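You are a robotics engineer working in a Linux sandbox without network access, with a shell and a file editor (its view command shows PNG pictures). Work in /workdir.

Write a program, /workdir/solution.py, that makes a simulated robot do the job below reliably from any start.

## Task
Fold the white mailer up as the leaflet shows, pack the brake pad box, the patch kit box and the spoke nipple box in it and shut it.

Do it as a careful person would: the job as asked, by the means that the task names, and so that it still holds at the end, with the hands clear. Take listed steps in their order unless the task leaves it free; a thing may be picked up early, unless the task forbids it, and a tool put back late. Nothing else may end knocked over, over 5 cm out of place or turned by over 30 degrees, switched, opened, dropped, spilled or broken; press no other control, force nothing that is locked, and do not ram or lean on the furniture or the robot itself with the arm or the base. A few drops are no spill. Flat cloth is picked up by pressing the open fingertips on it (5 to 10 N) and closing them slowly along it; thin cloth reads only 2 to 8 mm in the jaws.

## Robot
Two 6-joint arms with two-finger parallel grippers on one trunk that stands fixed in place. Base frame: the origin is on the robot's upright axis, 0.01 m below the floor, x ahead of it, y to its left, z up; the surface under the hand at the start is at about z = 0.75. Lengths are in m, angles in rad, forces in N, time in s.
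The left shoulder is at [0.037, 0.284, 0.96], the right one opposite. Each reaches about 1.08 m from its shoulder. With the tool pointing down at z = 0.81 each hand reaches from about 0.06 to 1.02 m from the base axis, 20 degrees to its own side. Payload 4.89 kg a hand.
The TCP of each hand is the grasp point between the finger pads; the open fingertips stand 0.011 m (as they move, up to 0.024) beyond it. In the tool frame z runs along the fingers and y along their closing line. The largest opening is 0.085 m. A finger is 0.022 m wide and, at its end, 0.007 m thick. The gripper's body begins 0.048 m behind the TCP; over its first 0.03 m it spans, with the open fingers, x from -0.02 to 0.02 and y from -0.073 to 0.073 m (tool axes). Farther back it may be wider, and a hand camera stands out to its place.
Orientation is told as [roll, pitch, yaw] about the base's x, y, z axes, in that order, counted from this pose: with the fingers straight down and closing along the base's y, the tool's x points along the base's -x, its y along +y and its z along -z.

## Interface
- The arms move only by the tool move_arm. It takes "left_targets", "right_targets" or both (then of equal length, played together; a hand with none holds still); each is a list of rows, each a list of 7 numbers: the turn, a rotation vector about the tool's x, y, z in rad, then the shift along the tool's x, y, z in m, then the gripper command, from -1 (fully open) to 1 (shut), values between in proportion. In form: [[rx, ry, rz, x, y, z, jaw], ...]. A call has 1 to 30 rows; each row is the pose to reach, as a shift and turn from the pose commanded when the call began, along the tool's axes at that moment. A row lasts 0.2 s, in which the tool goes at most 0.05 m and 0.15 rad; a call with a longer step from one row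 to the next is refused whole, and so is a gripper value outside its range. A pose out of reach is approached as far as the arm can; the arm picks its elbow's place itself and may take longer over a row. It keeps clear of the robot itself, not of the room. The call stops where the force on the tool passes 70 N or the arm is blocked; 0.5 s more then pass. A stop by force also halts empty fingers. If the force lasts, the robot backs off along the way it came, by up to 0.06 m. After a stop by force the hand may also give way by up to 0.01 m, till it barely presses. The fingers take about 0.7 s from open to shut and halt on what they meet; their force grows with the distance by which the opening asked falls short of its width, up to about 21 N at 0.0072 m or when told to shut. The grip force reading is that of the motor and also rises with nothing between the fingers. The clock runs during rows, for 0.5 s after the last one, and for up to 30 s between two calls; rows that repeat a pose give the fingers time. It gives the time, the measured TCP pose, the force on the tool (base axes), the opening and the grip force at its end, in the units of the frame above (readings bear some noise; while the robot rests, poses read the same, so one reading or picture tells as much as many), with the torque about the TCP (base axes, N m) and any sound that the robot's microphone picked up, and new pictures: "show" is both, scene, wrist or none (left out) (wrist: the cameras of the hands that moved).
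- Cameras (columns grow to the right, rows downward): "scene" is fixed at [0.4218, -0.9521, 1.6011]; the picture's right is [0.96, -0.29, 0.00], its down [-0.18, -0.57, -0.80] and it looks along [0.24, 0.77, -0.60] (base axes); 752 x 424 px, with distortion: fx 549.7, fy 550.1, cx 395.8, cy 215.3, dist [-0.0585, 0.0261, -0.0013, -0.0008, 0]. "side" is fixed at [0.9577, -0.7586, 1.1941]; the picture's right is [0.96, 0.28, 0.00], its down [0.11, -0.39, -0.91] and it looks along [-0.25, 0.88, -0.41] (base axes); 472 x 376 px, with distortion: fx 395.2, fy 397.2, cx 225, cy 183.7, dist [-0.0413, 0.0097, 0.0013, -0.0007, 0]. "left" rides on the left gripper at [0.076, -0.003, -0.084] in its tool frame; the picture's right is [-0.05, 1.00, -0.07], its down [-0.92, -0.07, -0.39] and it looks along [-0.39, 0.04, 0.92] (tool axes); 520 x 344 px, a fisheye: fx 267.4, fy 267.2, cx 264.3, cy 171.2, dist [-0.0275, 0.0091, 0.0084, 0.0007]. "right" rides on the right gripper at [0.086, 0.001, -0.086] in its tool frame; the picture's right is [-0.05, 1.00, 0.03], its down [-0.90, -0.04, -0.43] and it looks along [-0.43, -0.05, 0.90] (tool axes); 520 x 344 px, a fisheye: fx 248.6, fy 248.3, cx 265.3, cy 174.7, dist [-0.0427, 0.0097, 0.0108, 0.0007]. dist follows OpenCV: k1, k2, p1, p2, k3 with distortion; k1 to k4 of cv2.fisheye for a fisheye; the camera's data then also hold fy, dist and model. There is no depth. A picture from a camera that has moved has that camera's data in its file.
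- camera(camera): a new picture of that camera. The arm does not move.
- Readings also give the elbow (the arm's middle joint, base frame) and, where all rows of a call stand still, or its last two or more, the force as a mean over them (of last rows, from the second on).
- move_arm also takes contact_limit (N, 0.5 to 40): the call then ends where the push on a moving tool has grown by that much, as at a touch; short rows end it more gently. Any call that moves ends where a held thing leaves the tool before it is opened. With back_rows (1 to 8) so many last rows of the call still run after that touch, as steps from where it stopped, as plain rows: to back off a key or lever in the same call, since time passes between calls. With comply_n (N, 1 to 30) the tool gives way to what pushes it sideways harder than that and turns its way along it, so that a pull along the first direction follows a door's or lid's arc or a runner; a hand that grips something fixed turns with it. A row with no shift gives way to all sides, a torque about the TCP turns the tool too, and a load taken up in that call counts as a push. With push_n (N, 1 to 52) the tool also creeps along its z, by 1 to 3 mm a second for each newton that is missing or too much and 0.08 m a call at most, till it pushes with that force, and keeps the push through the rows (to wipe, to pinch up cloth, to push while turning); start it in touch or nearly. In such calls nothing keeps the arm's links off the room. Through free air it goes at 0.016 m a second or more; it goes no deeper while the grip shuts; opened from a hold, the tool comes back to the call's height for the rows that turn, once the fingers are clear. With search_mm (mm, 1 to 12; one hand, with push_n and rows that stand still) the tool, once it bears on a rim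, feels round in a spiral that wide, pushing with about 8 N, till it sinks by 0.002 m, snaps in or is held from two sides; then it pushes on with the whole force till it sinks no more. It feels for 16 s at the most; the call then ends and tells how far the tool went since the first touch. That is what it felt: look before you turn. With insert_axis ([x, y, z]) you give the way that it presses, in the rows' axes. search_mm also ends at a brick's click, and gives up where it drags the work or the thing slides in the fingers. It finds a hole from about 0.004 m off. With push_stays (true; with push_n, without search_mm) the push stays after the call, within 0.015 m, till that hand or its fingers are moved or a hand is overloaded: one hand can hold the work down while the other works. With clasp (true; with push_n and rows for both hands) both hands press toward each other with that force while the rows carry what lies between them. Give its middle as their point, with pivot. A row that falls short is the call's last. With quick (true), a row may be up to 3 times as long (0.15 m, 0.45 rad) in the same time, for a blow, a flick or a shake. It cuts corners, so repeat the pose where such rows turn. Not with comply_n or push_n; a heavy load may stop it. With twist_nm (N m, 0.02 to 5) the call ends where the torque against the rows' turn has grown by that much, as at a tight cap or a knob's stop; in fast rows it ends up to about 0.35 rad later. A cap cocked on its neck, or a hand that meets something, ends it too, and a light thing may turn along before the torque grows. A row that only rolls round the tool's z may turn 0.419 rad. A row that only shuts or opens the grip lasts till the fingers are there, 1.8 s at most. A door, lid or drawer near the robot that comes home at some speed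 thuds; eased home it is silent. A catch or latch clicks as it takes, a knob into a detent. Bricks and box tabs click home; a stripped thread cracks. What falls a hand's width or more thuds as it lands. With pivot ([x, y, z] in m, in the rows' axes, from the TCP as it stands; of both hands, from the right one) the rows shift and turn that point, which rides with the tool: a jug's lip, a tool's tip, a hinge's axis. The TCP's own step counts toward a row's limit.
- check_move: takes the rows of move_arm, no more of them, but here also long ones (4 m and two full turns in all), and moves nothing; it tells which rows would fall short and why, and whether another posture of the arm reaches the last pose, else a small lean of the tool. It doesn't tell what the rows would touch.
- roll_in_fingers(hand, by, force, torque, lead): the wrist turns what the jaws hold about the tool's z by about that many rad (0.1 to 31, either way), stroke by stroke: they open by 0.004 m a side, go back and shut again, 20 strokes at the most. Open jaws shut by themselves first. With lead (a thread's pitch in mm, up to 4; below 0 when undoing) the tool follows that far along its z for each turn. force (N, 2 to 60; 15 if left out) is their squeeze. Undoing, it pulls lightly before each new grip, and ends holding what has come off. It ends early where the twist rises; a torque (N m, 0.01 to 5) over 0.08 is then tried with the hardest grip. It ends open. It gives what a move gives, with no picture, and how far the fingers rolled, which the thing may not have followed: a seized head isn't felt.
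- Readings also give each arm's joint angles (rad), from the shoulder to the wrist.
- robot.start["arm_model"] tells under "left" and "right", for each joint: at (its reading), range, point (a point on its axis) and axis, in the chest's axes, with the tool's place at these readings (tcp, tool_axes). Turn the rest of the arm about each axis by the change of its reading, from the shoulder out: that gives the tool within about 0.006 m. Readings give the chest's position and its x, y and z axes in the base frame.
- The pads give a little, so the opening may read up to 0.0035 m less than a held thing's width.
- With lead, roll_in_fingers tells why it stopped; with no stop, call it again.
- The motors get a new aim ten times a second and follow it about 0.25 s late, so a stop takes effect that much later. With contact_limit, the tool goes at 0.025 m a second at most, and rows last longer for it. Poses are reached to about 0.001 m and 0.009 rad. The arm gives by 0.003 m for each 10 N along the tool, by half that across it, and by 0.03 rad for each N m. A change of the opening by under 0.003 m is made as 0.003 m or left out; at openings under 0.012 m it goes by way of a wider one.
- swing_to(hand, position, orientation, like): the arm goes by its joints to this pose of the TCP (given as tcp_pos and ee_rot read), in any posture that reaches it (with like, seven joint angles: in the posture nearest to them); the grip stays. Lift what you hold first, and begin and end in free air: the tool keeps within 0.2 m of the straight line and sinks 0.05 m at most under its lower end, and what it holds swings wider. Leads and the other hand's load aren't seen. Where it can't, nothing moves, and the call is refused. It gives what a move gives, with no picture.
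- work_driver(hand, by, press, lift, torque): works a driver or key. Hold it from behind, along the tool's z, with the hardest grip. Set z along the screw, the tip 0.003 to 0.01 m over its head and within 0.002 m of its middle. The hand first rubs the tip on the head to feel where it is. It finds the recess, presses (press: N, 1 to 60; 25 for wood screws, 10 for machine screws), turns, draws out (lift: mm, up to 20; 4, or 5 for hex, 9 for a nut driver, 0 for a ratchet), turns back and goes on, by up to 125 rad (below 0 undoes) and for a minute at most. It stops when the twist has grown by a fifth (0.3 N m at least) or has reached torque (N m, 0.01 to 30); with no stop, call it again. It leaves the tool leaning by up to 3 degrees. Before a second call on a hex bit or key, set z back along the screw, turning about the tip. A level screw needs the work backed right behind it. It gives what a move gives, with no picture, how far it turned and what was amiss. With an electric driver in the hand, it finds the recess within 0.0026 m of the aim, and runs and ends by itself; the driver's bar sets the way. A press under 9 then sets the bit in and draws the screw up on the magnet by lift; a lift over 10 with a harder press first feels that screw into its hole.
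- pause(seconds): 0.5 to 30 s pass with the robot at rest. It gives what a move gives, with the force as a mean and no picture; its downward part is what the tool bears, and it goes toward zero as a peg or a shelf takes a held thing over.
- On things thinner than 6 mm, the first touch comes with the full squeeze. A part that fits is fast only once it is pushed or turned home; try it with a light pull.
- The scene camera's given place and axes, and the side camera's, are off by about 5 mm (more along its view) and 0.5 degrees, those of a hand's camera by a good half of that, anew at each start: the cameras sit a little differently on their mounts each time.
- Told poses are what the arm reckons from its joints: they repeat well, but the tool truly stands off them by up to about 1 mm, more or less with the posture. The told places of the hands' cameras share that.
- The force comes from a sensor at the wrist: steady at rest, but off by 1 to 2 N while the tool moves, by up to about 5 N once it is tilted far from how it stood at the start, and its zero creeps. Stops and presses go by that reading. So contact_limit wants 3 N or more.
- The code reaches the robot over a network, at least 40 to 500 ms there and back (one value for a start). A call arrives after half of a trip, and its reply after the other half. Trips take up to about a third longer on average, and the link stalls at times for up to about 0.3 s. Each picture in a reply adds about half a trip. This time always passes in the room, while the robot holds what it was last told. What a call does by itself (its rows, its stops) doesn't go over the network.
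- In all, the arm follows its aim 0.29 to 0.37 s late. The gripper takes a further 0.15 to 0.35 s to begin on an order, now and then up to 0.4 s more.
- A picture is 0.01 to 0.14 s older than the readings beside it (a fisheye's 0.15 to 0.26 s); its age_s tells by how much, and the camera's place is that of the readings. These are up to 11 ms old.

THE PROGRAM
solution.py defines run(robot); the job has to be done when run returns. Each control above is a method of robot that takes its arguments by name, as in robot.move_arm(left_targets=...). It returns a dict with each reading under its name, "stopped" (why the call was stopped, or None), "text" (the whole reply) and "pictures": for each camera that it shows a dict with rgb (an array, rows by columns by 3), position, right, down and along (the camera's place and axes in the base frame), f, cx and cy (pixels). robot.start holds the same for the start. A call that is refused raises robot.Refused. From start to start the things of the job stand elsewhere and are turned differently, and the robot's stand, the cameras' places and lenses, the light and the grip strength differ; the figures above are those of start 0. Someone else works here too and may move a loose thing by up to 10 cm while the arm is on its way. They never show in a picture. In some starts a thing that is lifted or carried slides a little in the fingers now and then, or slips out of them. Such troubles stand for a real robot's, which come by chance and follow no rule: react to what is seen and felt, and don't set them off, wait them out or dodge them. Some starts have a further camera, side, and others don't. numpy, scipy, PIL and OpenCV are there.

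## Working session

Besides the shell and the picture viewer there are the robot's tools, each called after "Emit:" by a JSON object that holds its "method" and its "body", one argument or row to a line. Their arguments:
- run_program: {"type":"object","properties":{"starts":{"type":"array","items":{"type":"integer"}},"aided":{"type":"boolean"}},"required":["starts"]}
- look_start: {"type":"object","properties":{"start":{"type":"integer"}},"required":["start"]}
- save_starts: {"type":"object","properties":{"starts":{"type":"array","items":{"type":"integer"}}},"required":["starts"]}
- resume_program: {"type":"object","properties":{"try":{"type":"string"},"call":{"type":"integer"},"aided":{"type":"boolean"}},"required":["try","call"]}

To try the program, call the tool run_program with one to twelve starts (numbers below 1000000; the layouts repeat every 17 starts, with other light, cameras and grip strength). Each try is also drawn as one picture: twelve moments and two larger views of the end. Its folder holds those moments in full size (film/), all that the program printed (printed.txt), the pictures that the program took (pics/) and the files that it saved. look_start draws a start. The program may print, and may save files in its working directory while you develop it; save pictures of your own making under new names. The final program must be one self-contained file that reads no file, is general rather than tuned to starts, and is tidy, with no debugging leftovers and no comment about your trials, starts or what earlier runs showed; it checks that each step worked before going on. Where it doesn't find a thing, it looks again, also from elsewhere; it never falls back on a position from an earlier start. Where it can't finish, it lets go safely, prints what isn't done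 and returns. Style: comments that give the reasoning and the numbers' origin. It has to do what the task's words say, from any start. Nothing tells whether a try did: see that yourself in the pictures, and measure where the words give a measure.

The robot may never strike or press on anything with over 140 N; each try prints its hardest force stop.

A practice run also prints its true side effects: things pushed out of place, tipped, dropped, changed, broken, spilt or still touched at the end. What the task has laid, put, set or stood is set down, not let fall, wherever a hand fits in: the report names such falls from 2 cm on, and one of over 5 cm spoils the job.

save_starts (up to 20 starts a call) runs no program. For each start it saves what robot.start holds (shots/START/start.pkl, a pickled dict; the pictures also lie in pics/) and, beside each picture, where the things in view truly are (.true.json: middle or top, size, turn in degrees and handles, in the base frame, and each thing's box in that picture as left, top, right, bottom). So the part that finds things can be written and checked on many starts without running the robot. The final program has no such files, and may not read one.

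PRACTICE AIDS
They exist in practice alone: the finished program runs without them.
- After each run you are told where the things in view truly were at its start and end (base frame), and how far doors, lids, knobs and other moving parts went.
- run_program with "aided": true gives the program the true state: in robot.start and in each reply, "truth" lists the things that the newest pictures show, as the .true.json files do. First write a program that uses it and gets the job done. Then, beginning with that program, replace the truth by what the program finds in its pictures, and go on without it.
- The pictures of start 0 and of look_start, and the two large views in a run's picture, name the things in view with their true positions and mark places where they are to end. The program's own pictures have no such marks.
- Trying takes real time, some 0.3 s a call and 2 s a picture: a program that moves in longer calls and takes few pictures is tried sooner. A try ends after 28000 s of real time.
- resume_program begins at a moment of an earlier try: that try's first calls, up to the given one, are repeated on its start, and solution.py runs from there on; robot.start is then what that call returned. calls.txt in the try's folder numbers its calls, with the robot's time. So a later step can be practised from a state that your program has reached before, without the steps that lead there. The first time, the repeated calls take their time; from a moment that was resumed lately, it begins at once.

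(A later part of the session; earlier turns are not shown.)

Emit:
{"method": "run_program", "body": {
  "starts": [758660,605491,383660,354558,363484,376066,719059,723956,134601,327807,258329,308685]
}}

```text
start 758660: the program ran to its end; ended at 963 s after 480 calls; force stops 0; side effects: none; picture: runs/092_start758660/film.png
truly, at the start (base frame, m): white mailer middle [0.626, 0.003, 0.736], turned -104.0 degrees; brake pad box middle [0.707, 0.321, 0.742], turned 83.0 degrees; white mailer inside top [0.63, 0.002, 0.737], turned -104.0 degrees; patch kit box middle [0.574, -0.282, 0.743], turned -117.0 degrees; spoke nipple box middle [0.653, -0.294, 0.743], turned -92.0 degrees; white mailer left front ear middle [0.568, 0.136, 0.736], turned to -0.0 degrees (shut 90.0, open 0.0); white mailer left wall top middle [0.665, 0.16, 0.736], turned to 0.0 degrees (shut 90.0, open 0.0); white mailer left outer wall middle [0.656, 0.125, 0.736], turned to -0.0 degrees (shut 90.0, open 0.0); white mailer left inner wall middle [0.673, 0.194, 0.736], turned to 0.0 degrees (shut 90.0, open 0.0); white mailer front wall middle [0.54, 0.024, 0.736], turned to 0.0 degrees (shut 90.0, open 0.0); white mailer left back ear middle [0.738, 0.094, 0.736], turned to 0.0 degrees (shut 90.0, open 0.0); white mailer back wall middle [0.712, -0.018, 0.736], turned to -0.0 degrees (shut 90.0, open 0.0); orange t-shirt middle [0.729, -0.566, 0.764], its own corners (two of the hem, then the upper outer ends) [[0.659, -0.528, 0.736], [0.712, -0.591, 0.739], [0.698, -0.647, 0.735], [0.696, -0.467, 0.735]], the middle of its top edge [0.819, -0.613, 0.743], 18% lying open; white mailer left lid wing middle [0.823, 0.064, 0.736], turned to 0.0 degrees (shut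 90.0, open 0.0); white mailer right inner wall middle [0.579, -0.188, 0.736], turned to 0.0 degrees (shut 90.0, open 0.0); white mailer right front ear middle [0.513, -0.088, 0.736], turned to -0.0 degrees (shut 90.0, open 0.0)
truly, at the end (base frame, m): white mailer middle [0.629, 0.023, 0.736], turned -91.0 degrees; brake pad box middle [0.634, 0.074, 0.745], turned 178.0 degrees; white mailer inside top [0.633, 0.023, 0.737], turned -91.0 degrees; patch kit box middle [0.631, -0.029, 0.746], turned 178.0 degrees; spoke nipple box middle [0.631, 0.023, 0.746], turned 178.0 degrees; white mailer right wall top middle [0.627, -0.067, 0.801], turned to 93.0 degrees (shut 90.0, open 0.0); white mailer left wall top middle [0.632, 0.113, 0.801], turned to 91.4 degrees (shut 90.0, open 0.0); white mailer left front ear middle [0.6, 0.114, 0.767], turned to 89.5 degrees (shut 90.0, open 0.0); white mailer right front ear middle [0.595, -0.066, 0.767], turned to 89.5 degrees (shut 90.0, open 0.0); white mailer right outer wall middle [0.627, -0.071, 0.769], turned to 89.6 degrees (shut 90.0, open 0.0); white mailer left outer wall middle [0.632, 0.116, 0.769], turned to 89.6 degrees (shut 90.0, open 0.0); white mailer right lid wing middle [0.629, -0.06, 0.775], turned to 89.1 degrees (shut 90.0, open 0.0); white mailer left lid wing middle [0.633, 0.105, 0.775], turned to 89.1 degrees (shut 90.0, open 0.0); white mailer right inner wall middle [0.627, -0.064, 0.769], turned to 86.4 degrees (shut 90.0, open 0.0); white mailer left inner wall middle [0.631, 0.109, 0.769], turned to 87.9 degrees (shut 90.0, open 0.0); white mailer right back ear middle [0.658, -0.068, 0.767], turned to 89.5 degrees (shut 90.0, open 0.0)
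truly, parts that move: white mailer left front ear turns from 90 (shut) to 0 (open) degrees: -0 at the start, -23.4 to 161.8 on the way, 89.5 at the end; white mailer left wall top turns from 90 (shut) to 0 (open) degrees: 0 at the start, -0.7 to 98.6 on the way, 91.4 at the end; white mailer left outer wall turns from 90 (shut) to 0 (open) degrees: -0 at the start, -0 to 90.3 on the way, 89.6 at the end; white mailer left inner wall turns from 90 (shut) to 0 (open) degrees: 0 at the start, 0 to 108.9 on the way, 87.9 at the end; white mailer front wall turns from 90 (shut) to 0 (open) degrees: 0 at the start, 0 to 146.4 on the way, 89.2 at the end; white mailer left back ear turns from 90 (shut) to 0 (open) degrees: 0 at the start, -27.8 to 154.6 on the way, 89.5 at the end; white mailer back wall turns from 90 (shut) to 0 (open) degrees: -0 at the start, -0 to 91.2 on the way, 91.1 at the end; white mailer left lid wing turns from 90 (shut) to 0 (open) degrees: 0 at the start, -0.2 to 164 on the way, 89.1 at the end
The mailer is folded, packed and shut.

start 605491: the program ran to its end; ended at 915 s after 455 calls; force stops 0; side effects: none; picture: runs/092_start605491/film.png
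truly, at the start (base frame, m): white mailer middle [0.648, 0.001, 0.74], turned -100.0 degrees; brake pad box middle [0.713, 0.372, 0.747], turned -127.0 degrees; white mailer inside top [0.652, 0.0, 0.742], turned -100.0 degrees; patch kit box middle [0.642, -0.34, 0.747], turned -108.0 degrees; spoke nipple box middle [0.78, -0.285, 0.747], turned -105.0 degrees; white mailer right inner wall middle [0.613, -0.193, 0.74], turned to 0.0 degrees (shut 90.0, open 0.0); white mailer right wall top middle [0.619, -0.158, 0.74], turned to 0.0 degrees (shut 90.0, open 0.0); white mailer right back ear middle [0.714, -0.128, 0.74], turned to 0.0 degrees (shut 90.0, open 0.0); white mailer right outer wall middle [0.625, -0.123, 0.74], turned to -0.0 degrees (shut 90.0, open 0.0); white mailer right lid wing middle [0.803, -0.135, 0.74], turned to 0.0 degrees (shut 90.0, open 0.0); white mailer left inner wall middle [0.683, 0.195, 0.74], turned to 0.0 degrees (shut 90.0, open 0.0); white mailer left wall top middle [0.677, 0.16, 0.74], turned to 0.0 degrees (shut 90.0, open 0.0); white mailer left front ear middle [0.583, 0.13, 0.74], turned to -0.0 degrees (shut 90.0, open 0.0); white mailer left outer wall middle [0.671, 0.125, 0.74], turned to -0.0 degrees (shut 90.0, open 0.0); white mailer right front ear middle [0.541, -0.096, 0.74], turned to -0.0 degrees (shut 90.0, open 0.0); white mailer left back ear middle [0.755, 0.098, 0.74], turned to 0.0 degrees (shut 90.0, open 0.0)
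truly, at the end (base frame, m): white mailer middle [0.662, 0.002, 0.74], turned -91.0 degrees; brake pad box middle [0.665, 0.052, 0.75], turned 179.0 degrees; white mailer inside top [0.666, 0.002, 0.742], turned -91.0 degrees; patch kit box middle [0.664, -0.051, 0.75], turned 179.0 degrees; spoke nipple box middle [0.665, 0.002, 0.75], turned 179.0 degrees; white mailer right wall top middle [0.661, -0.088, 0.805], turned to 93.2 degrees (shut 90.0, open 0.0); white mailer left wall top middle [0.663, 0.092, 0.805], turned to 93.0 degrees (shut 90.0, open 0.0); white mailer left front ear middle [0.632, 0.092, 0.772], turned to 89.5 degrees (shut 90.0, open 0.0); white mailer right front ear middle [0.629, -0.088, 0.772], turned to 89.5 degrees (shut 90.0, open 0.0); white mailer right outer wall middle [0.661, -0.092, 0.773], turned to 89.6 degrees (shut 90.0, open 0.0); white mailer left outer wall middle [0.663, 0.095, 0.773], turned to 89.6 degrees (shut 90.0, open 0.0); white mailer right lid wing middle [0.662, -0.08, 0.779], turned to 89.1 degrees (shut 90.0, open 0.0); white mailer left lid wing middle [0.664, 0.084, 0.779], turned to 89.1 degrees (shut 90.0, open 0.0); white mailer right inner wall middle [0.661, -0.084, 0.773], turned to 86.2 degrees (shut 90.0, open 0.0); white mailer left inner wall middle [0.663, 0.088, 0.773], turned to 86.4 degrees (shut 90.0, open 0.0); white mailer right back ear middle [0.692, -0.089, 0.771], turned to 89.5 degrees (shut 90.0, open 0.0)
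truly, parts that move: white mailer right inner wall turns from 90 (shut) to 0 (open) degrees: 0 at the start, 0 to 109.7 on the way, 86.2 at the end; white mailer right wall top turns from 90 (shut) to 0 (open) degrees: 0 at the start, 0 to 99.2 on the way, 93.2 at the end; white mailer right back ear turns from 90 (shut) to 0 (open) degrees: 0 at the start, -28.3 to 158.8 on the way, 89.5 at the end; white mailer right outer wall turns from 90 (shut) to 0 (open) degrees: -0 at the start, -0 to 90.4 on the way, 89.6 at the end; white mailer right lid wing turns from 90 (shut) to 0 (open) degrees: 0 at the start, -0.7 to 163.7 on the way, 89.1 at the end; white mailer left inner wall turns from 90 (shut) to 0 (open) degrees: 0 at the start, 0 to 109.8 on the way, 86.4 at the end; white mailer left wall top turns from 90 (shut) to 0 (open) degrees: 0 at the start, -0.7 to 95.6 on the way, 93 at the end; white mailer left front ear turns from 90 (shut) to 0 (open) degrees: -0 at the start, -19.8 to 162.5 on the way, 89.5 at the end
The mailer is folded, packed and shut.

start 383660: the program ran to its end; ended at 1006 s after 449 calls; force stops 0; side effects: none; picture: runs/092_start383660/film.png
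truly, at the start (base frame, m): white mailer middle [0.434, -0.068, 0.742], turned -108.0 degrees; brake pad box middle [0.454, 0.364, 0.748], turned -168.0 degrees; white mailer inside top [0.438, -0.069, 0.743], turned -108.0 degrees; patch kit box middle [0.438, -0.323, 0.748], turned -99.0 degrees; spoke nipple box middle [0.579, -0.305, 0.749], turned -84.0 degrees; white mailer left inner wall middle [0.496, 0.119, 0.742], turned to 0.0 degrees (shut 90.0, open 0.0); white mailer left wall top middle [0.485, 0.086, 0.742], turned to 0.0 degrees (shut 90.0, open 0.0); white mailer left outer wall middle [0.474, 0.052, 0.742], turned to -0.0 degrees (shut 90.0, open 0.0); white mailer left back ear middle [0.553, 0.014, 0.742], turned to 0.0 degrees (shut 90.0, open 0.0); white mailer left front ear middle [0.387, 0.069, 0.742], turned to -0.0 degrees (shut 90.0, open 0.0); white mailer left lid wing middle [0.635, -0.023, 0.742], turned to 0.0 degrees (shut 90.0, open 0.0); white mailer right back ear middle [0.481, -0.204, 0.742], turned to 0.0 degrees (shut 90.0, open 0.0); white mailer right lid wing middle [0.568, -0.224, 0.742], turned to 0.0 degrees (shut 90.0, open 0.0); white mailer right inner wall middle [0.371, -0.254, 0.742], turned to 0.0 degrees (shut 90.0, open 0.0); white mailer right wall top middle [0.383, -0.221, 0.742], turned to 0.0 degrees (shut 90.0, open 0.0); white mailer back wall middle [0.518, -0.096, 0.742], turned to -0.0 degrees (shut 90.0, open 0.0)
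truly, at the end (base frame, m): white mailer middle [0.516, 0.013, 0.742], turned -90.0 degrees; brake pad box middle [0.518, 0.07, 0.751], turned -180.0 degrees; white mailer inside top [0.52, 0.013, 0.743], turned -90.0 degrees; patch kit box middle [0.519, -0.043, 0.751], turned 179.0 degrees; spoke nipple box middle [0.52, 0.013, 0.752], turned -180.0 degrees; white mailer left wall top middle [0.516, 0.103, 0.807], turned to 93.0 degrees (shut 90.0, open 0.0); white mailer right wall top middle [0.516, -0.077, 0.807], turned to 93.3 degrees (shut 90.0, open 0.0); white mailer right front ear middle [0.485, -0.078, 0.773], turned to 89.5 degrees (shut 90.0, open 0.0); white mailer left front ear middle [0.484, 0.103, 0.773], turned to 89.5 degrees (shut 90.0, open 0.0); white mailer left outer wall middle [0.516, 0.106, 0.775], turned to 89.6 degrees (shut 90.0, open 0.0); white mailer right outer wall middle [0.516, -0.081, 0.775], turned to 89.6 degrees (shut 90.0, open 0.0); white mailer right lid wing middle [0.518, -0.07, 0.78], turned to 89.1 degrees (shut 90.0, open 0.0); white mailer left lid wing middle [0.517, 0.095, 0.78], turned to 90.0 degrees (shut 90.0, open 0.0); white mailer left inner wall middle [0.516, 0.099, 0.774], turned to 86.4 degrees (shut 90.0, open 0.0); white mailer right inner wall middle [0.516, -0.074, 0.774], turned to 86.0 degrees (shut 90.0, open 0.0); white mailer left back ear middle [0.546, 0.103, 0.773], turned to 89.5 degrees (shut 90.0, open 0.0)
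truly, parts that move: white mailer left inner wall turns from 90 (shut) to 0 (open) degrees: 0 at the start, 0 to 105.4 on the way, 86.4 at the end; white mailer left wall top turns from 90 (shut) to 0 (open) degrees: 0 at the start, -0.7 to 99.4 on the way, 93 at the end; white mailer left outer wall turns from 90 (shut) to 0 (open) degrees: -0 at the start, -0.1 to 90.4 on the way, 89.6 at the end; white mailer left back ear turns from 90 (shut) to 0 (open) degrees: 0 at the start, -35.4 to 155.3 on the way, 89.5 at the end; white mailer left front ear turns from 90 (shut) to 0 (open) degrees: -0 at the start, -26 to 160.9 on the way, 89.5 at the end; white mailer left lid wing turns from 90 (shut) to 0 (open) degrees: 0 at the start, 0 to 166.1 on the way, 90 at the end; white mailer right back ear turns from 90 (shut) to 0 (open) degrees: 0 at the start, -35.4 to 155.6 on the way, 89.5 at the end; white mailer right lid wing turns from 90 (shut) to 0 (open) degrees: 0 at the start, -0.1 to 162.5 on the way, 89.1 at the end
The mailer is folded, packed and shut.

start 354558: the program ran to its end; ended at 1004 s after 513 calls; force stops 0; side effects: none; picture: runs/092_start354558/film.png
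truly, at the start (base frame, m): white mailer middle [0.734, 0.071, 0.74], turned -107.0 degrees; brake pad box middle [0.689, 0.393, 0.747], turned -142.0 degrees; white mailer inside top [0.738, 0.069, 0.742], turned -107.0 degrees; patch kit box middle [0.754, -0.304, 0.747], turned -79.0 degrees; spoke nipple box middle [0.828, -0.284, 0.747], turned -69.0 degrees; white mailer right inner wall middle [0.677, -0.118, 0.74], turned to 0.0 degrees (shut 90.0, open 0.0); white mailer front wall middle [0.649, 0.096, 0.74], turned to 0.0 degrees (shut 90.0, open 0.0); white mailer left front ear middle [0.684, 0.206, 0.74], turned to -0.0 degrees (shut 90.0, open 0.0); white mailer right wall top middle [0.687, -0.084, 0.74], turned to 0.0 degrees (shut 90.0, open 0.0); white mailer right front ear middle [0.617, -0.014, 0.74], turned to -0.0 degrees (shut 90.0, open 0.0); white mailer right outer wall middle [0.698, -0.05, 0.74], turned to -0.0 degrees (shut 90.0, open 0.0); white mailer left outer wall middle [0.771, 0.191, 0.74], turned to -0.0 degrees (shut 90.0, open 0.0); white mailer left wall top middle [0.781, 0.226, 0.74], turned to 0.0 degrees (shut 90.0, open 0.0); white mailer right back ear middle [0.785, -0.065, 0.74], turned to 0.0 degrees (shut 90.0, open 0.0); white mailer left inner wall middle [0.791, 0.259, 0.74], turned to 0.0 degrees (shut 90.0, open 0.0)
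truly, at the end (base frame, m): white mailer middle [0.736, -0.008, 0.74], turned -91.0 degrees; brake pad box middle [0.739, 0.044, 0.75], turned 179.0 degrees; white mailer inside top [0.74, -0.008, 0.742], turned -91.0 degrees; patch kit box middle [0.739, -0.061, 0.75], turned 180.0 degrees; spoke nipple box middle [0.738, -0.008, 0.75], turned 180.0 degrees; white mailer right wall top middle [0.735, -0.098, 0.805], turned to 89.1 degrees (shut 90.0, open 0.0); white mailer left wall top middle [0.737, 0.083, 0.805], turned to 90.9 degrees (shut 90.0, open 0.0); white mailer left front ear middle [0.705, 0.083, 0.772], turned to 89.5 degrees (shut 90.0, open 0.0); white mailer right front ear middle [0.703, -0.097, 0.772], turned to 89.5 degrees (shut 90.0, open 0.0); white mailer right outer wall middle [0.735, -0.101, 0.773], turned to 89.6 degrees (shut 90.0, open 0.0); white mailer left outer wall middle [0.737, 0.086, 0.773], turned to 89.6 degrees (shut 90.0, open 0.0); white mailer right lid wing middle [0.736, -0.09, 0.779], turned to 89.1 degrees (shut 90.0, open 0.0); white mailer left lid wing middle [0.738, 0.074, 0.779], turned to 90.0 degrees (shut 90.0, open 0.0); white mailer right inner wall middle [0.735, -0.094, 0.774], turned to 90.3 degrees (shut 90.0, open 0.0); white mailer left inner wall middle [0.737, 0.079, 0.773], turned to 88.5 degrees (shut 90.0, open 0.0); white mailer right back ear middle [0.766, -0.098, 0.771], turned to 89.5 degrees (shut 90.0, open 0.0)
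truly, parts that move: white mailer right inner wall turns from 90 (shut) to 0 (open) degrees: 0 at the start, 0 to 108.4 on the way, 90.3 at the end; white mailer front wall turns from 90 (shut) to 0 (open) degrees: 0 at the start, 0 to 145.9 on the way, 89.3 at the end; white mailer left front ear turns from 90 (shut) to 0 (open) degrees: -0 at the start, -22 to 163 on the way, 89.5 at the end; white mailer right wall top turns from 90 (shut) to 0 (open) degrees: 0 at the start, 0 to 99.3 on the way, 89.1 at the end; white mailer right front ear turns from 90 (shut) to 0 (open) degrees: -0 at the start, -22 to 161.1 on the way, 89.5 at the end; white mailer right outer wall turns from 90 (shut) to 0 (open) degrees: -0 at the start, -0 to 90.4 on the way, 89.6 at the end; white mailer left outer wall turns from 90 (shut) to 0 (open) degrees: -0 at the start, -0.4 to 90.4 on the way, 89.6 at the end; white mailer left wall top turns from 90 (shut) to 0 (open) degrees: 0 at the start, -0.7 to 98 on the way, 90.9 at the end
The mailer is folded, packed and shut.

start 363484: the program ran to its end; ended at 1018 s after 458 calls; force stops 0; side effects: none; picture: runs/092_start363484/film.png
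truly, at the start (base frame, m): white mailer middle [0.395, -0.101, 0.744], turned -58.0 degrees; brake pad box middle [0.42, 0.211, 0.75], turned -86.0 degrees; white mailer inside top [0.398, -0.099, 0.745], turned -58.0 degrees; patch kit box middle [0.381, -0.386, 0.751], turned -85.0 degrees; spoke nipple box middle [0.473, -0.386, 0.75], turned -131.0 degrees; white mailer tuck flap middle [0.615, 0.037, 0.744], turned to -0.0 degrees (shut 90.0, open 0.0); white mailer lid middle [0.544, -0.008, 0.744], turned to -0.0 degrees (shut 90.0, open 0.0); white mailer left lid wing middle [0.488, 0.082, 0.744], turned to 0.0 degrees (shut 90.0, open 0.0); white mailer back wall middle [0.47, -0.054, 0.744], turned to -0.0 degrees (shut 90.0, open 0.0); white mailer left back ear middle [0.408, 0.043, 0.744], turned to 0.0 degrees (shut 90.0, open 0.0); white mailer right lid wing middle [0.601, -0.098, 0.744], turned to 0.0 degrees (shut 90.0, open 0.0); white mailer right inner wall middle [0.499, -0.268, 0.744], turned to 0.0 degrees (shut 90.0, open 0.0); orange t-shirt middle [0.565, -0.674, 0.772], its own corners (two of the hem, then the upper outer ends) [[0.49, -0.644, 0.744], [0.55, -0.701, 0.747], [0.543, -0.757, 0.743], [0.521, -0.579, 0.743]], the middle of its top edge [0.659, -0.71, 0.751], 18% lying open; white mailer right front ear middle [0.381, -0.245, 0.744], turned to -0.0 degrees (shut 90.0, open 0.0); white mailer right wall top middle [0.48, -0.238, 0.744], turned to 0.0 degrees (shut 90.0, open 0.0); white mailer right back ear middle [0.53, -0.152, 0.744], turned to 0.0 degrees (shut 90.0, open 0.0)
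truly, at the end (base frame, m): white mailer middle [0.52, -0.08, 0.744], turned -89.0 degrees; brake pad box middle [0.523, -0.028, 0.753], turned 0.0 degrees; white mailer inside top [0.524, -0.08, 0.745], turned -89.0 degrees; patch kit box middle [0.522, -0.133, 0.754], turned -180.0 degrees; spoke nipple box middle [0.523, -0.079, 0.753], turned -180.0 degrees; white mailer left wall top middle [0.519, 0.01, 0.809], turned to 93.0 degrees (shut 90.0, open 0.0); white mailer right wall top middle [0.52, -0.17, 0.809], turned to 93.7 degrees (shut 90.0, open 0.0); white mailer right front ear middle [0.489, -0.17, 0.775], turned to 89.5 degrees (shut 90.0, open 0.0); white mailer left front ear middle [0.487, 0.01, 0.775], turned to 89.5 degrees (shut 90.0, open 0.0); white mailer left outer wall middle [0.519, 0.014, 0.777], turned to 89.6 degrees (shut 90.0, open 0.0); white mailer right outer wall middle [0.52, -0.173, 0.777], turned to 89.6 degrees (shut 90.0, open 0.0); white mailer left lid wing middle [0.52, 0.003, 0.783], turned to 89.1 degrees (shut 90.0, open 0.0); white mailer right lid wing middle [0.522, -0.162, 0.783], turned to 89.2 degrees (shut 90.0, open 0.0); white mailer left inner wall middle [0.519, 0.007, 0.777], turned to 86.4 degrees (shut 90.0, open 0.0); white mailer right inner wall middle [0.52, -0.166, 0.776], turned to 85.7 degrees (shut 90.0, open 0.0); white mailer left back ear middle [0.55, 0.011, 0.775], turned to 89.5 degrees (shut 90.0, open 0.0)
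truly, parts that move: white mailer tuck flap turns from 90 (shut) to 0 (open) degrees: -0 at the start, -0.5 to 118.3 on the way, 88.1 at the end; white mailer lid turns from 90 (shut) to 0 (open) degrees: -0 at the start, -57.9 to 91.5 on the way, 91.5 at the end; white mailer left lid wing turns from 90 (shut) to 0 (open) degrees: 0 at the start, 0 to 165.3 on the way, 89.1 at the end; white mailer back wall turns from 90 (shut) to 0 (open) degrees: -0 at the start, -0 to 92.4 on the way, 90.9 at the end; white mailer left back ear turns from 90 (shut) to 0 (open) degrees: 0 at the start, -30 to 155.1 on the way, 89.5 at the end; white mailer right lid wing turns from 90 (shut) to 0 (open) degrees: 0 at the start, -0.4 to 163.4 on the way, 89.2 at the end; white mailer right inner wall turns from 90 (shut) to 0 (open) degrees: 0 at the start, 0 to 109.8 on the way, 85.7 at the end; white mailer right front ear turns from 90 (shut) to 0 (open) degrees: -0 at the start, -25.2 to 161.3 on the way, 89.5 at the end
The mailer is folded, packed and shut.

start 376066: the program ran to its end; ended at 1028 s after 489 calls; force stops 0; side effects: none; picture: runs/092_start376066/film.png
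truly, at the start (base frame, m): white mailer middle [0.372, -0.033, 0.742], turned -94.0 degrees; brake pad box middle [0.349, 0.379, 0.749], turned 102.0 degrees; white mailer inside top [0.376, -0.033, 0.744], turned -94.0 degrees; patch kit box middle [0.448, -0.253, 0.749], turned -88.0 degrees; spoke nipple box middle [0.556, -0.275, 0.749], turned -67.0 degrees; mailer leaflet middle [0.816, 0.109, 0.874], turned -100.0 degrees; orange t-shirt middle [0.665, -0.503, 0.771], its own corners (two of the hem, then the upper outer ends) [[0.586, -0.488, 0.743], [0.656, -0.532, 0.746], [0.659, -0.589, 0.742], [0.603, -0.418, 0.742]], the middle of its top edge [0.765, -0.52, 0.75], 18% lying open; white mailer left lid wing middle [0.556, 0.059, 0.742], turned to 0.0 degrees (shut 90.0, open 0.0); white mailer right lid wing middle [0.54, -0.152, 0.742], turned to 0.0 degrees (shut 90.0, open 0.0); white mailer left back ear middle [0.468, 0.075, 0.742], turned to 0.0 degrees (shut 90.0, open 0.0); white mailer tuck flap middle [0.631, -0.053, 0.742], turned to -0.0 degrees (shut 90.0, open 0.0); white mailer left inner wall middle [0.387, 0.164, 0.742], turned to 0.0 degrees (shut 90.0, open 0.0); white mailer right back ear middle [0.45, -0.154, 0.742], turned to 0.0 degrees (shut 90.0, open 0.0); white mailer left wall top middle [0.385, 0.129, 0.742], turned to 0.0 degrees (shut 90.0, open 0.0); white mailer lid middle [0.548, -0.047, 0.742], turned to -0.0 degrees (shut 90.0, open 0.0); white mailer left outer wall middle [0.382, 0.093, 0.742], turned to -0.0 degrees (shut 90.0, open 0.0)
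truly, at the end (base frame, m): white mailer middle [0.522, 0.051, 0.742], turned -91.0 degrees; brake pad box middle [0.525, 0.102, 0.752], turned 179.0 degrees; white mailer inside top [0.526, 0.051, 0.744], turned -91.0 degrees; patch kit box middle [0.525, -0.002, 0.752], turned 179.0 degrees; spoke nipple box middle [0.525, 0.05, 0.752], turned 180.0 degrees; white mailer right wall top middle [0.521, -0.039, 0.807], turned to 93.2 degrees (shut 90.0, open 0.0); white mailer left wall top middle [0.523, 0.141, 0.807], turned to 93.6 degrees (shut 90.0, open 0.0); white mailer right front ear middle [0.49, -0.039, 0.774], turned to 89.5 degrees (shut 90.0, open 0.0); white mailer right outer wall middle [0.521, -0.042, 0.775], turned to 89.6 degrees (shut 90.0, open 0.0); white mailer left front ear middle [0.491, 0.142, 0.774], turned to 89.5 degrees (shut 90.0, open 0.0); white mailer right lid wing middle [0.523, -0.031, 0.781], turned to 89.1 degrees (shut 90.0, open 0.0); white mailer left outer wall middle [0.523, 0.145, 0.775], turned to 89.6 degrees (shut 90.0, open 0.0); white mailer left lid wing middle [0.524, 0.134, 0.781], turned to 89.1 degrees (shut 90.0, open 0.0); white mailer right inner wall middle [0.521, -0.035, 0.775], turned to 86.1 degrees (shut 90.0, open 0.0); white mailer left inner wall middle [0.523, 0.138, 0.775], turned to 85.8 degrees (shut 90.0, open 0.0); white mailer right back ear middle [0.552, -0.039, 0.773], turned to 89.5 degrees (shut 90.0, open 0.0)
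truly, parts that move: white mailer left lid wing turns from 90 (shut) to 0 (open) degrees: 0 at the start, 0 to 163.2 on the way, 89.1 at the end; white mailer right lid wing turns from 90 (shut) to 0 (open) degrees: 0 at the start, -0.8 to 162.7 on the way, 89.1 at the end; white mailer left back ear turns from 90 (shut) to 0 (open) degrees: 0 at the start, -28.1 to 155.8 on the way, 89.5 at the end; white mailer tuck flap turns from 90 (shut) to 0 (open) degrees: -0 at the start, -1.2 to 118.9 on the way, 88.2 at the end; white mailer left inner wall turns from 90 (shut) to 0 (open) degrees: 0 at the start, 0 to 110.6 on the way, 85.8 at the end; white mailer right back ear turns from 90 (shut) to 0 (open) degrees: 0 at the start, -28.1 to 156.2 on the way, 89.5 at the end; white mailer left wall top turns from 90 (shut) to 0 (open) degrees: 0 at the start, -0.7 to 98.7 on the way, 93.6 at the end; white mailer lid turns from 90 (shut) to 0 (open) degrees: -0 at the start, -58 to 91.5 on the way, 91.4 at the end
The mailer is folded, packed and shut.

start 719059: the program ran to its end; ended at 1051 s after 496 calls; force stops 0; side effects: none; picture: runs/092_start719059/film.png
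truly, at the start (base frame, m): white mailer middle [0.377, 0.022, 0.742], turned -54.0 degrees; brake pad box middle [0.361, 0.431, 0.749], turned -29.0 degrees; white mailer inside top [0.38, 0.024, 0.744], turned -54.0 degrees; patch kit box middle [0.435, -0.257, 0.749], turned -90.0 degrees; spoke nipple box middle [0.528, -0.222, 0.749], turned -95.0 degrees; white mailer tuck flap middle [0.588, 0.174, 0.742], turned to -0.0 degrees (shut 90.0, open 0.0); orange t-shirt middle [0.664, -0.486, 0.771], its own corners (two of the hem, then the upper outer ends) [[0.586, -0.468, 0.742], [0.654, -0.515, 0.745], [0.655, -0.572, 0.742], [0.606, -0.399, 0.742]], the middle of its top edge [0.763, -0.507, 0.75], 18% lying open; white mailer lid middle [0.52, 0.125, 0.742], turned to -0.0 degrees (shut 90.0, open 0.0); white mailer left lid wing middle [0.458, 0.211, 0.742], turned to 0.0 degrees (shut 90.0, open 0.0); white mailer right inner wall middle [0.492, -0.138, 0.742], turned to 0.0 degrees (shut 90.0, open 0.0); white mailer right lid wing middle [0.582, 0.039, 0.742], turned to 0.0 degrees (shut 90.0, open 0.0); white mailer right wall top middle [0.472, -0.109, 0.742], turned to 0.0 degrees (shut 90.0, open 0.0); white mailer back wall middle [0.449, 0.074, 0.742], turned to -0.0 degrees (shut 90.0, open 0.0); white mailer left back ear middle [0.381, 0.166, 0.742], turned to 0.0 degrees (shut 90.0, open 0.0); mailer leaflet middle [0.832, 0.045, 0.873], turned -102.0 degrees; white mailer right outer wall middle [0.451, -0.08, 0.742], turned to -0.0 degrees (shut 90.0, open 0.0)
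truly, at the end (base frame, m): white mailer middle [0.523, 0.065, 0.742], turned -88.0 degrees; brake pad box middle [0.524, 0.118, 0.752], turned 2.0 degrees; white mailer inside top [0.527, 0.066, 0.744], turned -88.0 degrees; patch kit box middle [0.528, 0.012, 0.752], turned -178.0 degrees; spoke nipple box middle [0.526, 0.066, 0.752], turned -178.0 degrees; white mailer left wall top middle [0.519, 0.155, 0.807], turned to 93.7 degrees (shut 90.0, open 0.0); white mailer right wall top middle [0.527, -0.025, 0.807], turned to 89.7 degrees (shut 90.0, open 0.0); white mailer right front ear middle [0.495, -0.026, 0.774], turned to 89.5 degrees (shut 90.0, open 0.0); white mailer left outer wall middle [0.519, 0.159, 0.775], turned to 89.6 degrees (shut 90.0, open 0.0); white mailer left front ear middle [0.487, 0.154, 0.774], turned to 89.5 degrees (shut 90.0, open 0.0); white mailer right outer wall middle [0.527, -0.028, 0.775], turned to 89.6 degrees (shut 90.0, open 0.0); white mailer left lid wing middle [0.521, 0.148, 0.781], turned to 89.1 degrees (shut 90.0, open 0.0); white mailer right lid wing middle [0.527, -0.017, 0.781], turned to 89.1 degrees (shut 90.0, open 0.0); white mailer left inner wall middle [0.519, 0.152, 0.775], turned to 85.7 degrees (shut 90.0, open 0.0); white mailer right inner wall middle [0.526, -0.021, 0.775], turned to 89.7 degrees (shut 90.0, open 0.0); white mailer left back ear middle [0.55, 0.157, 0.773], turned to 89.5 degrees (shut 90.0, open 0.0)
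truly, parts that move: white mailer tuck flap turns from 90 (shut) to 0 (open) degrees: -0 at the start, -0 to 118.2 on the way, 88.4 at the end; white mailer lid turns from 90 (shut) to 0 (open) degrees: -0 at the start, -58.7 to 91.2 on the way, 91.2 at the end; white mailer left lid wing turns from 90 (shut) to 0 (open) degrees: 0 at the start, 0 to 164.3 on the way, 89.1 at the end; white mailer right inner wall turns from 90 (shut) to 0 (open) degrees: 0 at the start, 0 to 109.1 on the way, 89.7 at the end; white mailer right lid wing turns from 90 (shut) to 0 (open) degrees: 0 at the start, -0.4 to 164.8 on the way, 89.1 at the end; white mailer right wall top turns from 90 (shut) to 0 (open) degrees: 0 at the start, -0.7 to 99.3 on the way, 89.7 at the end; white mailer back wall turns from 90 (shut) to 0 (open) degrees: -0 at the start, -0 to 91.7 on the way, 91.1 at the end; white mailer left back ear turns from 90 (shut) to 0 (open) degrees: 0 at the start, -35.8 to 157.1 on the way, 89.5 at the end
The mailer is folded, packed and shut.

start 723956: the program ran to its end; ended at 1126 s after 561 calls; force stops 0; side effects: none; picture: runs/092_start723956/film.png
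truly, at the start (base frame, m): white mailer middle [0.602, -0.002, 0.74], turned -80.0 degrees; brake pad box middle [0.603, 0.356, 0.747], turned -73.0 degrees; white mailer inside top [0.606, -0.002, 0.742], turned -80.0 degrees; patch kit box middle [0.648, -0.321, 0.747], turned -107.0 degrees; spoke nipple box middle [0.747, -0.316, 0.747], turned -96.0 degrees; white mailer right inner wall middle [0.635, -0.197, 0.74], turned to 0.0 degrees (shut 90.0, open 0.0); white mailer right wall top middle [0.629, -0.162, 0.74], turned to 0.0 degrees (shut 90.0, open 0.0); white mailer right outer wall middle [0.623, -0.127, 0.74], turned to -0.0 degrees (shut 90.0, open 0.0); white mailer left inner wall middle [0.569, 0.192, 0.74], turned to 0.0 degrees (shut 90.0, open 0.0); white mailer right back ear middle [0.708, -0.101, 0.74], turned to 0.0 degrees (shut 90.0, open 0.0); white mailer left wall top middle [0.575, 0.157, 0.74], turned to 0.0 degrees (shut 90.0, open 0.0); white mailer left back ear middle [0.669, 0.126, 0.74], turned to 0.0 degrees (shut 90.0, open 0.0); white mailer right front ear middle [0.535, -0.13, 0.74], turned to -0.0 degrees (shut 90.0, open 0.0); white mailer left outer wall middle [0.581, 0.122, 0.74], turned to -0.0 degrees (shut 90.0, open 0.0); white mailer left lid wing middle [0.758, 0.132, 0.74], turned to 0.0 degrees (shut 90.0, open 0.0); white mailer right lid wing middle [0.794, -0.077, 0.74], turned to 0.0 degrees (shut 90.0, open 0.0)
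truly, at the end (base frame, m): white mailer middle [0.614, -0.005, 0.74], turned -90.0 degrees; brake pad box middle [0.618, 0.046, 0.75], turned 0.0 degrees; white mailer inside top [0.618, -0.005, 0.742], turned -90.0 degrees; patch kit box middle [0.618, -0.056, 0.75], turned 180.0 degrees; spoke nipple box middle [0.617, -0.006, 0.75], turned 180.0 degrees; white mailer right wall top middle [0.614, -0.095, 0.805], turned to 93.7 degrees (shut 90.0, open 0.0); white mailer left wall top middle [0.614, 0.085, 0.805], turned to 91.5 degrees (shut 90.0, open 0.0); white mailer right front ear middle [0.582, -0.095, 0.772], turned to 89.5 degrees (shut 90.0, open 0.0); white mailer left front ear middle [0.583, 0.085, 0.772], turned to 89.5 degrees (shut 90.0, open 0.0); white mailer right outer wall middle [0.614, -0.098, 0.773], turned to 89.6 degrees (shut 90.0, open 0.0); white mailer left outer wall middle [0.614, 0.089, 0.773], turned to 89.6 degrees (shut 90.0, open 0.0); white mailer right lid wing middle [0.615, -0.087, 0.779], turned to 89.9 degrees (shut 90.0, open 0.0); white mailer left lid wing middle [0.616, 0.078, 0.779], turned to 89.1 degrees (shut 90.0, open 0.0); white mailer right inner wall middle [0.614, -0.091, 0.773], turned to 85.6 degrees (shut 90.0, open 0.0); white mailer left inner wall middle [0.614, 0.082, 0.773], turned to 87.9 degrees (shut 90.0, open 0.0); white mailer right back ear middle [0.645, -0.095, 0.771], turned to 89.5 degrees (shut 90.0, open 0.0)
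truly, parts that move: white mailer right inner wall turns from 90 (shut) to 0 (open) degrees: 0 at the start, 0 to 100.2 on the way, 85.6 at the end; white mailer right wall top turns from 90 (shut) to 0 (open) degrees: 0 at the start, -0.7 to 99 on the way, 93.7 at the end; white mailer right outer wall turns from 90 (shut) to 0 (open) degrees: -0 at the start, -1.6 to 90.4 on the way, 89.6 at the end; white mailer left inner wall turns from 90 (shut) to 0 (open) degrees: 0 at the start, 0 to 106.6 on the way, 87.9 at the end; white mailer right back ear turns from 90 (shut) to 0 (open) degrees: 0 at the start, -28 to 157.4 on the way, 89.5 at the end; white mailer left wall top turns from 90 (shut) to 0 (open) degrees: 0 at the start, 0 to 98.6 on the way, 91.5 at the end; white mailer left back ear turns from 90 (shut) to 0 (open) degrees: 0 at the start, -28 to 155.1 on the way, 89.5 at the end; white mailer right front ear turns from 90 (shut) to 0 (open) degrees: -0 at the start, -19.5 to 162 on the way, 89.5 at the end
The mailer is folded, packed and shut.

start 134601: the program ran to its end; ended at 936 s after 443 calls; force stops 0; side effects: none; picture: runs/092_start134601/film.png
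truly, at the start (base frame, m): white mailer middle [0.605, -0.047, 0.75], turned -55.0 degrees; brake pad box middle [0.591, 0.289, 0.756], turned -69.0 degrees; white mailer inside top [0.608, -0.045, 0.752], turned -55.0 degrees; patch kit box middle [0.621, -0.3, 0.757], turned -94.0 degrees; spoke nipple box middle [0.767, -0.333, 0.757], turned -90.0 degrees; white mailer left lid wing middle [0.689, 0.141, 0.75], turned to 0.0 degrees (shut 90.0, open 0.0); white mailer left back ear middle [0.611, 0.097, 0.75], turned to 0.0 degrees (shut 90.0, open 0.0); white mailer left inner wall middle [0.492, 0.115, 0.75], turned to 0.0 degrees (shut 90.0, open 0.0); white mailer left wall top middle [0.512, 0.086, 0.75], turned to 0.0 degrees (shut 90.0, open 0.0); white mailer lid middle [0.75, 0.053, 0.75], turned to -0.0 degrees (shut 90.0, open 0.0); white mailer tuck flap middle [0.818, 0.101, 0.75], turned to -0.0 degrees (shut 90.0, open 0.0); white mailer left outer wall middle [0.533, 0.056, 0.75], turned to -0.0 degrees (shut 90.0, open 0.0); white mailer right front ear middle [0.598, -0.192, 0.75], turned to -0.0 degrees (shut 90.0, open 0.0); white mailer back wall middle [0.678, 0.004, 0.75], turned to -0.0 degrees (shut 90.0, open 0.0); white mailer front wall middle [0.532, -0.098, 0.75], turned to 0.0 degrees (shut 90.0, open 0.0); white mailer right inner wall middle [0.717, -0.209, 0.75], turned to 0.0 degrees (shut 90.0, open 0.0)
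truly, at the end (base frame, m): white mailer middle [0.61, -0.008, 0.75], turned -90.0 degrees; brake pad box middle [0.613, 0.042, 0.759], turned -1.0 degrees; white mailer inside top [0.614, -0.008, 0.752], turned -90.0 degrees; patch kit box middle [0.612, -0.059, 0.76], turned 179.0 degrees; spoke nipple box middle [0.613, -0.008, 0.76], turned 180.0 degrees; white mailer right wall top middle [0.609, -0.098, 0.815], turned to 92.8 degrees (shut 90.0, open 0.0); white mailer left wall top middle [0.61, 0.082, 0.815], turned to 92.6 degrees (shut 90.0, open 0.0); white mailer left front ear middle [0.579, 0.082, 0.782], turned to 89.5 degrees (shut 90.0, open 0.0); white mailer right front ear middle [0.577, -0.098, 0.782], turned to 89.5 degrees (shut 90.0, open 0.0); white mailer right outer wall middle [0.609, -0.102, 0.783], turned to 89.6 degrees (shut 90.0, open 0.0); white mailer left outer wall middle [0.61, 0.085, 0.783], turned to 89.6 degrees (shut 90.0, open 0.0); white mailer right lid wing middle [0.61, -0.091, 0.789], turned to 89.2 degrees (shut 90.0, open 0.0); white mailer left lid wing middle [0.612, 0.074, 0.789], turned to 89.1 degrees (shut 90.0, open 0.0); white mailer right inner wall middle [0.609, -0.095, 0.783], turned to 86.5 degrees (shut 90.0, open 0.0); white mailer left inner wall middle [0.61, 0.078, 0.783], turned to 86.7 degrees (shut 90.0, open 0.0); white mailer right back ear middle [0.64, -0.099, 0.781], turned to 89.5 degrees (shut 90.0, open 0.0)
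truly, parts that move: white mailer left lid wing turns from 90 (shut) to 0 (open) degrees: 0 at the start, -0.3 to 163.2 on the way, 89.1 at the end; white mailer left back ear turns from 90 (shut) to 0 (open) degrees: 0 at the start, -35.8 to 155.1 on the way, 89.5 at the end; white mailer left inner wall turns from 90 (shut) to 0 (open) degrees: 0 at the start, 0 to 108.9 on the way, 86.7 at the end; white mailer left wall top turns from 90 (shut) to 0 (open) degrees: 0 at the start, 0 to 99.1 on the way, 92.6 at the end; white mailer lid turns from 90 (shut) to 0 (open) degrees: -0 at the start, -58.2 to 91.2 on the way, 91.2 at the end; white mailer tuck flap turns from 90 (shut) to 0 (open) degrees: -0 at the start, -0.4 to 117.8 on the way, 88.4 at the end; white mailer left outer wall turns from 90 (shut) to 0 (open) degrees: -0 at the start, -0 to 90.4 on the way, 89.6 at the end; white mailer right front ear turns from 90 (shut) to 0 (open) degrees: -0 at the start, -23.8 to 161.9 on the way, 89.5 at the end
The mailer is folded, packed and shut.

start 327807: the program ran to its end; ended at 1041 s after 467 calls; force stops 0; side effects: none; picture: runs/092_start327807/film.png
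truly, at the start (base frame, m): white mailer middle [0.432, 0.057, 0.732], turned -105.0 degrees; brake pad box middle [0.389, 0.396, 0.739], turned -99.0 degrees; white mailer inside top [0.436, 0.056, 0.733], turned -105.0 degrees; patch kit box middle [0.492, -0.264, 0.738], turned -90.0 degrees; spoke nipple box middle [0.619, -0.265, 0.739], turned -56.0 degrees; white mailer right lid wing middle [0.576, -0.09, 0.732], turned to 0.0 degrees (shut 90.0, open 0.0); white mailer right back ear middle [0.488, -0.076, 0.732], turned to 0.0 degrees (shut 90.0, open 0.0); white mailer right inner wall middle [0.382, -0.133, 0.732], turned to 0.0 degrees (shut 90.0, open 0.0); white mailer right wall top middle [0.391, -0.099, 0.732], turned to 0.0 degrees (shut 90.0, open 0.0); mailer leaflet middle [0.867, 0.135, 0.863], turned -101.0 degrees; white mailer right outer wall middle [0.4, -0.065, 0.732], turned to -0.0 degrees (shut 90.0, open 0.0); white mailer left inner wall middle [0.483, 0.248, 0.732], turned to 0.0 degrees (shut 90.0, open 0.0); white mailer left lid wing middle [0.63, 0.115, 0.732], turned to 0.0 degrees (shut 90.0, open 0.0); white mailer lid middle [0.603, 0.012, 0.732], turned to -0.0 degrees (shut 90.0, open 0.0); white mailer left back ear middle [0.546, 0.146, 0.732], turned to 0.0 degrees (shut 90.0, open 0.0); white mailer back wall middle [0.519, 0.034, 0.732], turned to -0.0 degrees (shut 90.0, open 0.0)
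truly, at the end (base frame, m): white mailer middle [0.516, 0.034, 0.732], turned -90.0 degrees; brake pad box middle [0.519, 0.086, 0.742], turned 0.0 degrees; white mailer inside top [0.52, 0.034, 0.733], turned -90.0 degrees; patch kit box middle [0.52, -0.021, 0.741], turned -180.0 degrees; spoke nipple box middle [0.518, 0.033, 0.742], turned 0.0 degrees; white mailer right wall top middle [0.516, -0.057, 0.797], turned to 93.5 degrees (shut 90.0, open 0.0); white mailer left wall top middle [0.516, 0.124, 0.797], turned to 90.6 degrees (shut 90.0, open 0.0); white mailer right front ear middle [0.484, -0.057, 0.763], turned to 89.5 degrees (shut 90.0, open 0.0); white mailer right outer wall middle [0.516, -0.06, 0.764], turned to 89.6 degrees (shut 90.0, open 0.0); white mailer left front ear middle [0.484, 0.124, 0.763], turned to 89.5 degrees (shut 90.0, open 0.0); white mailer left outer wall middle [0.516, 0.127, 0.764], turned to 89.6 degrees (shut 90.0, open 0.0); white mailer right lid wing middle [0.517, -0.049, 0.77], turned to 89.8 degrees (shut 90.0, open 0.0); white mailer left lid wing middle [0.517, 0.116, 0.77], turned to 89.2 degrees (shut 90.0, open 0.0); white mailer right inner wall middle [0.516, -0.053, 0.764], turned to 85.8 degrees (shut 90.0, open 0.0); white mailer left inner wall middle [0.516, 0.12, 0.765], turned to 88.7 degrees (shut 90.0, open 0.0); white mailer right back ear middle [0.547, -0.057, 0.762], turned to 89.5 degrees (shut 90.0, open 0.0)
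truly, parts that move: white mailer right lid wing turns from 90 (shut) to 0 (open) degrees: 0 at the start, -0.4 to 164.5 on the way, 89.8 at the end; white mailer right back ear turns from 90 (shut) to 0 (open) degrees: 0 at the start, -29.3 to 158 on the way, 89.5 at the end; white mailer right inner wall turns from 90 (shut) to 0 (open) degrees: 0 at the start, 0 to 110.6 on the way, 85.8 at the end; white mailer right wall top turns from 90 (shut) to 0 (open) degrees: 0 at the start, -0.6 to 99.1 on the way, 93.5 at the end; white mailer right outer wall turns from 90 (shut) to 0 (open) degrees: -0 at the start, -0.3 to 90.4 on the way, 89.6 at the end; white mailer left inner wall turns from 90 (shut) to 0 (open) degrees: 0 at the start, 0 to 108.9 on the way, 88.7 at the end; white mailer left lid wing turns from 90 (shut) to 0 (open) degrees: 0 at the start, -0.7 to 163.8 on the way, 89.2 at the end; white mailer lid turns from 90 (shut) to 0 (open) degrees: -0 at the start, -58.2 to 91.5 on the way, 91.5 at the end
The mailer is folded, packed and shut.

start 258329: the program ran to its end; ended at 947 s after 447 calls; force stops 0; side effects: none; picture: runs/092_start258329/film.png
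truly, at the start (base frame, m): white mailer middle [0.733, -0.02, 0.749], turned -94.0 degrees; brake pad box middle [0.799, 0.28, 0.757], turned 174.0 degrees; white mailer inside top [0.737, -0.02, 0.751], turned -94.0 degrees; patch kit box middle [0.801, -0.29, 0.756], turned -120.0 degrees; spoke nipple box middle [0.881, -0.245, 0.755], turned -109.0 degrees; white mailer right front ear middle [0.637, -0.128, 0.749], turned to -0.0 degrees (shut 90.0, open 0.0); white mailer left front ear middle [0.654, 0.101, 0.749], turned to -0.0 degrees (shut 90.0, open 0.0); white mailer left inner wall middle [0.748, 0.176, 0.749], turned to 0.0 degrees (shut 90.0, open 0.0); white mailer left wall top middle [0.745, 0.141, 0.749], turned to 0.0 degrees (shut 90.0, open 0.0); white mailer right inner wall middle [0.719, -0.217, 0.749], turned to 0.0 degrees (shut 90.0, open 0.0); white mailer right wall top middle [0.721, -0.182, 0.749], turned to 0.0 degrees (shut 90.0, open 0.0); white mailer left outer wall middle [0.742, 0.105, 0.749], turned to -0.0 degrees (shut 90.0, open 0.0); white mailer right outer wall middle [0.724, -0.146, 0.749], turned to -0.0 degrees (shut 90.0, open 0.0); white mailer front wall middle [0.645, -0.014, 0.749], turned to 0.0 degrees (shut 90.0, open 0.0); white mailer left back ear middle [0.829, 0.088, 0.749], turned to 0.0 degrees (shut 90.0, open 0.0); white mailer right back ear middle [0.812, -0.141, 0.749], turned to 0.0 degrees (shut 90.0, open 0.0)
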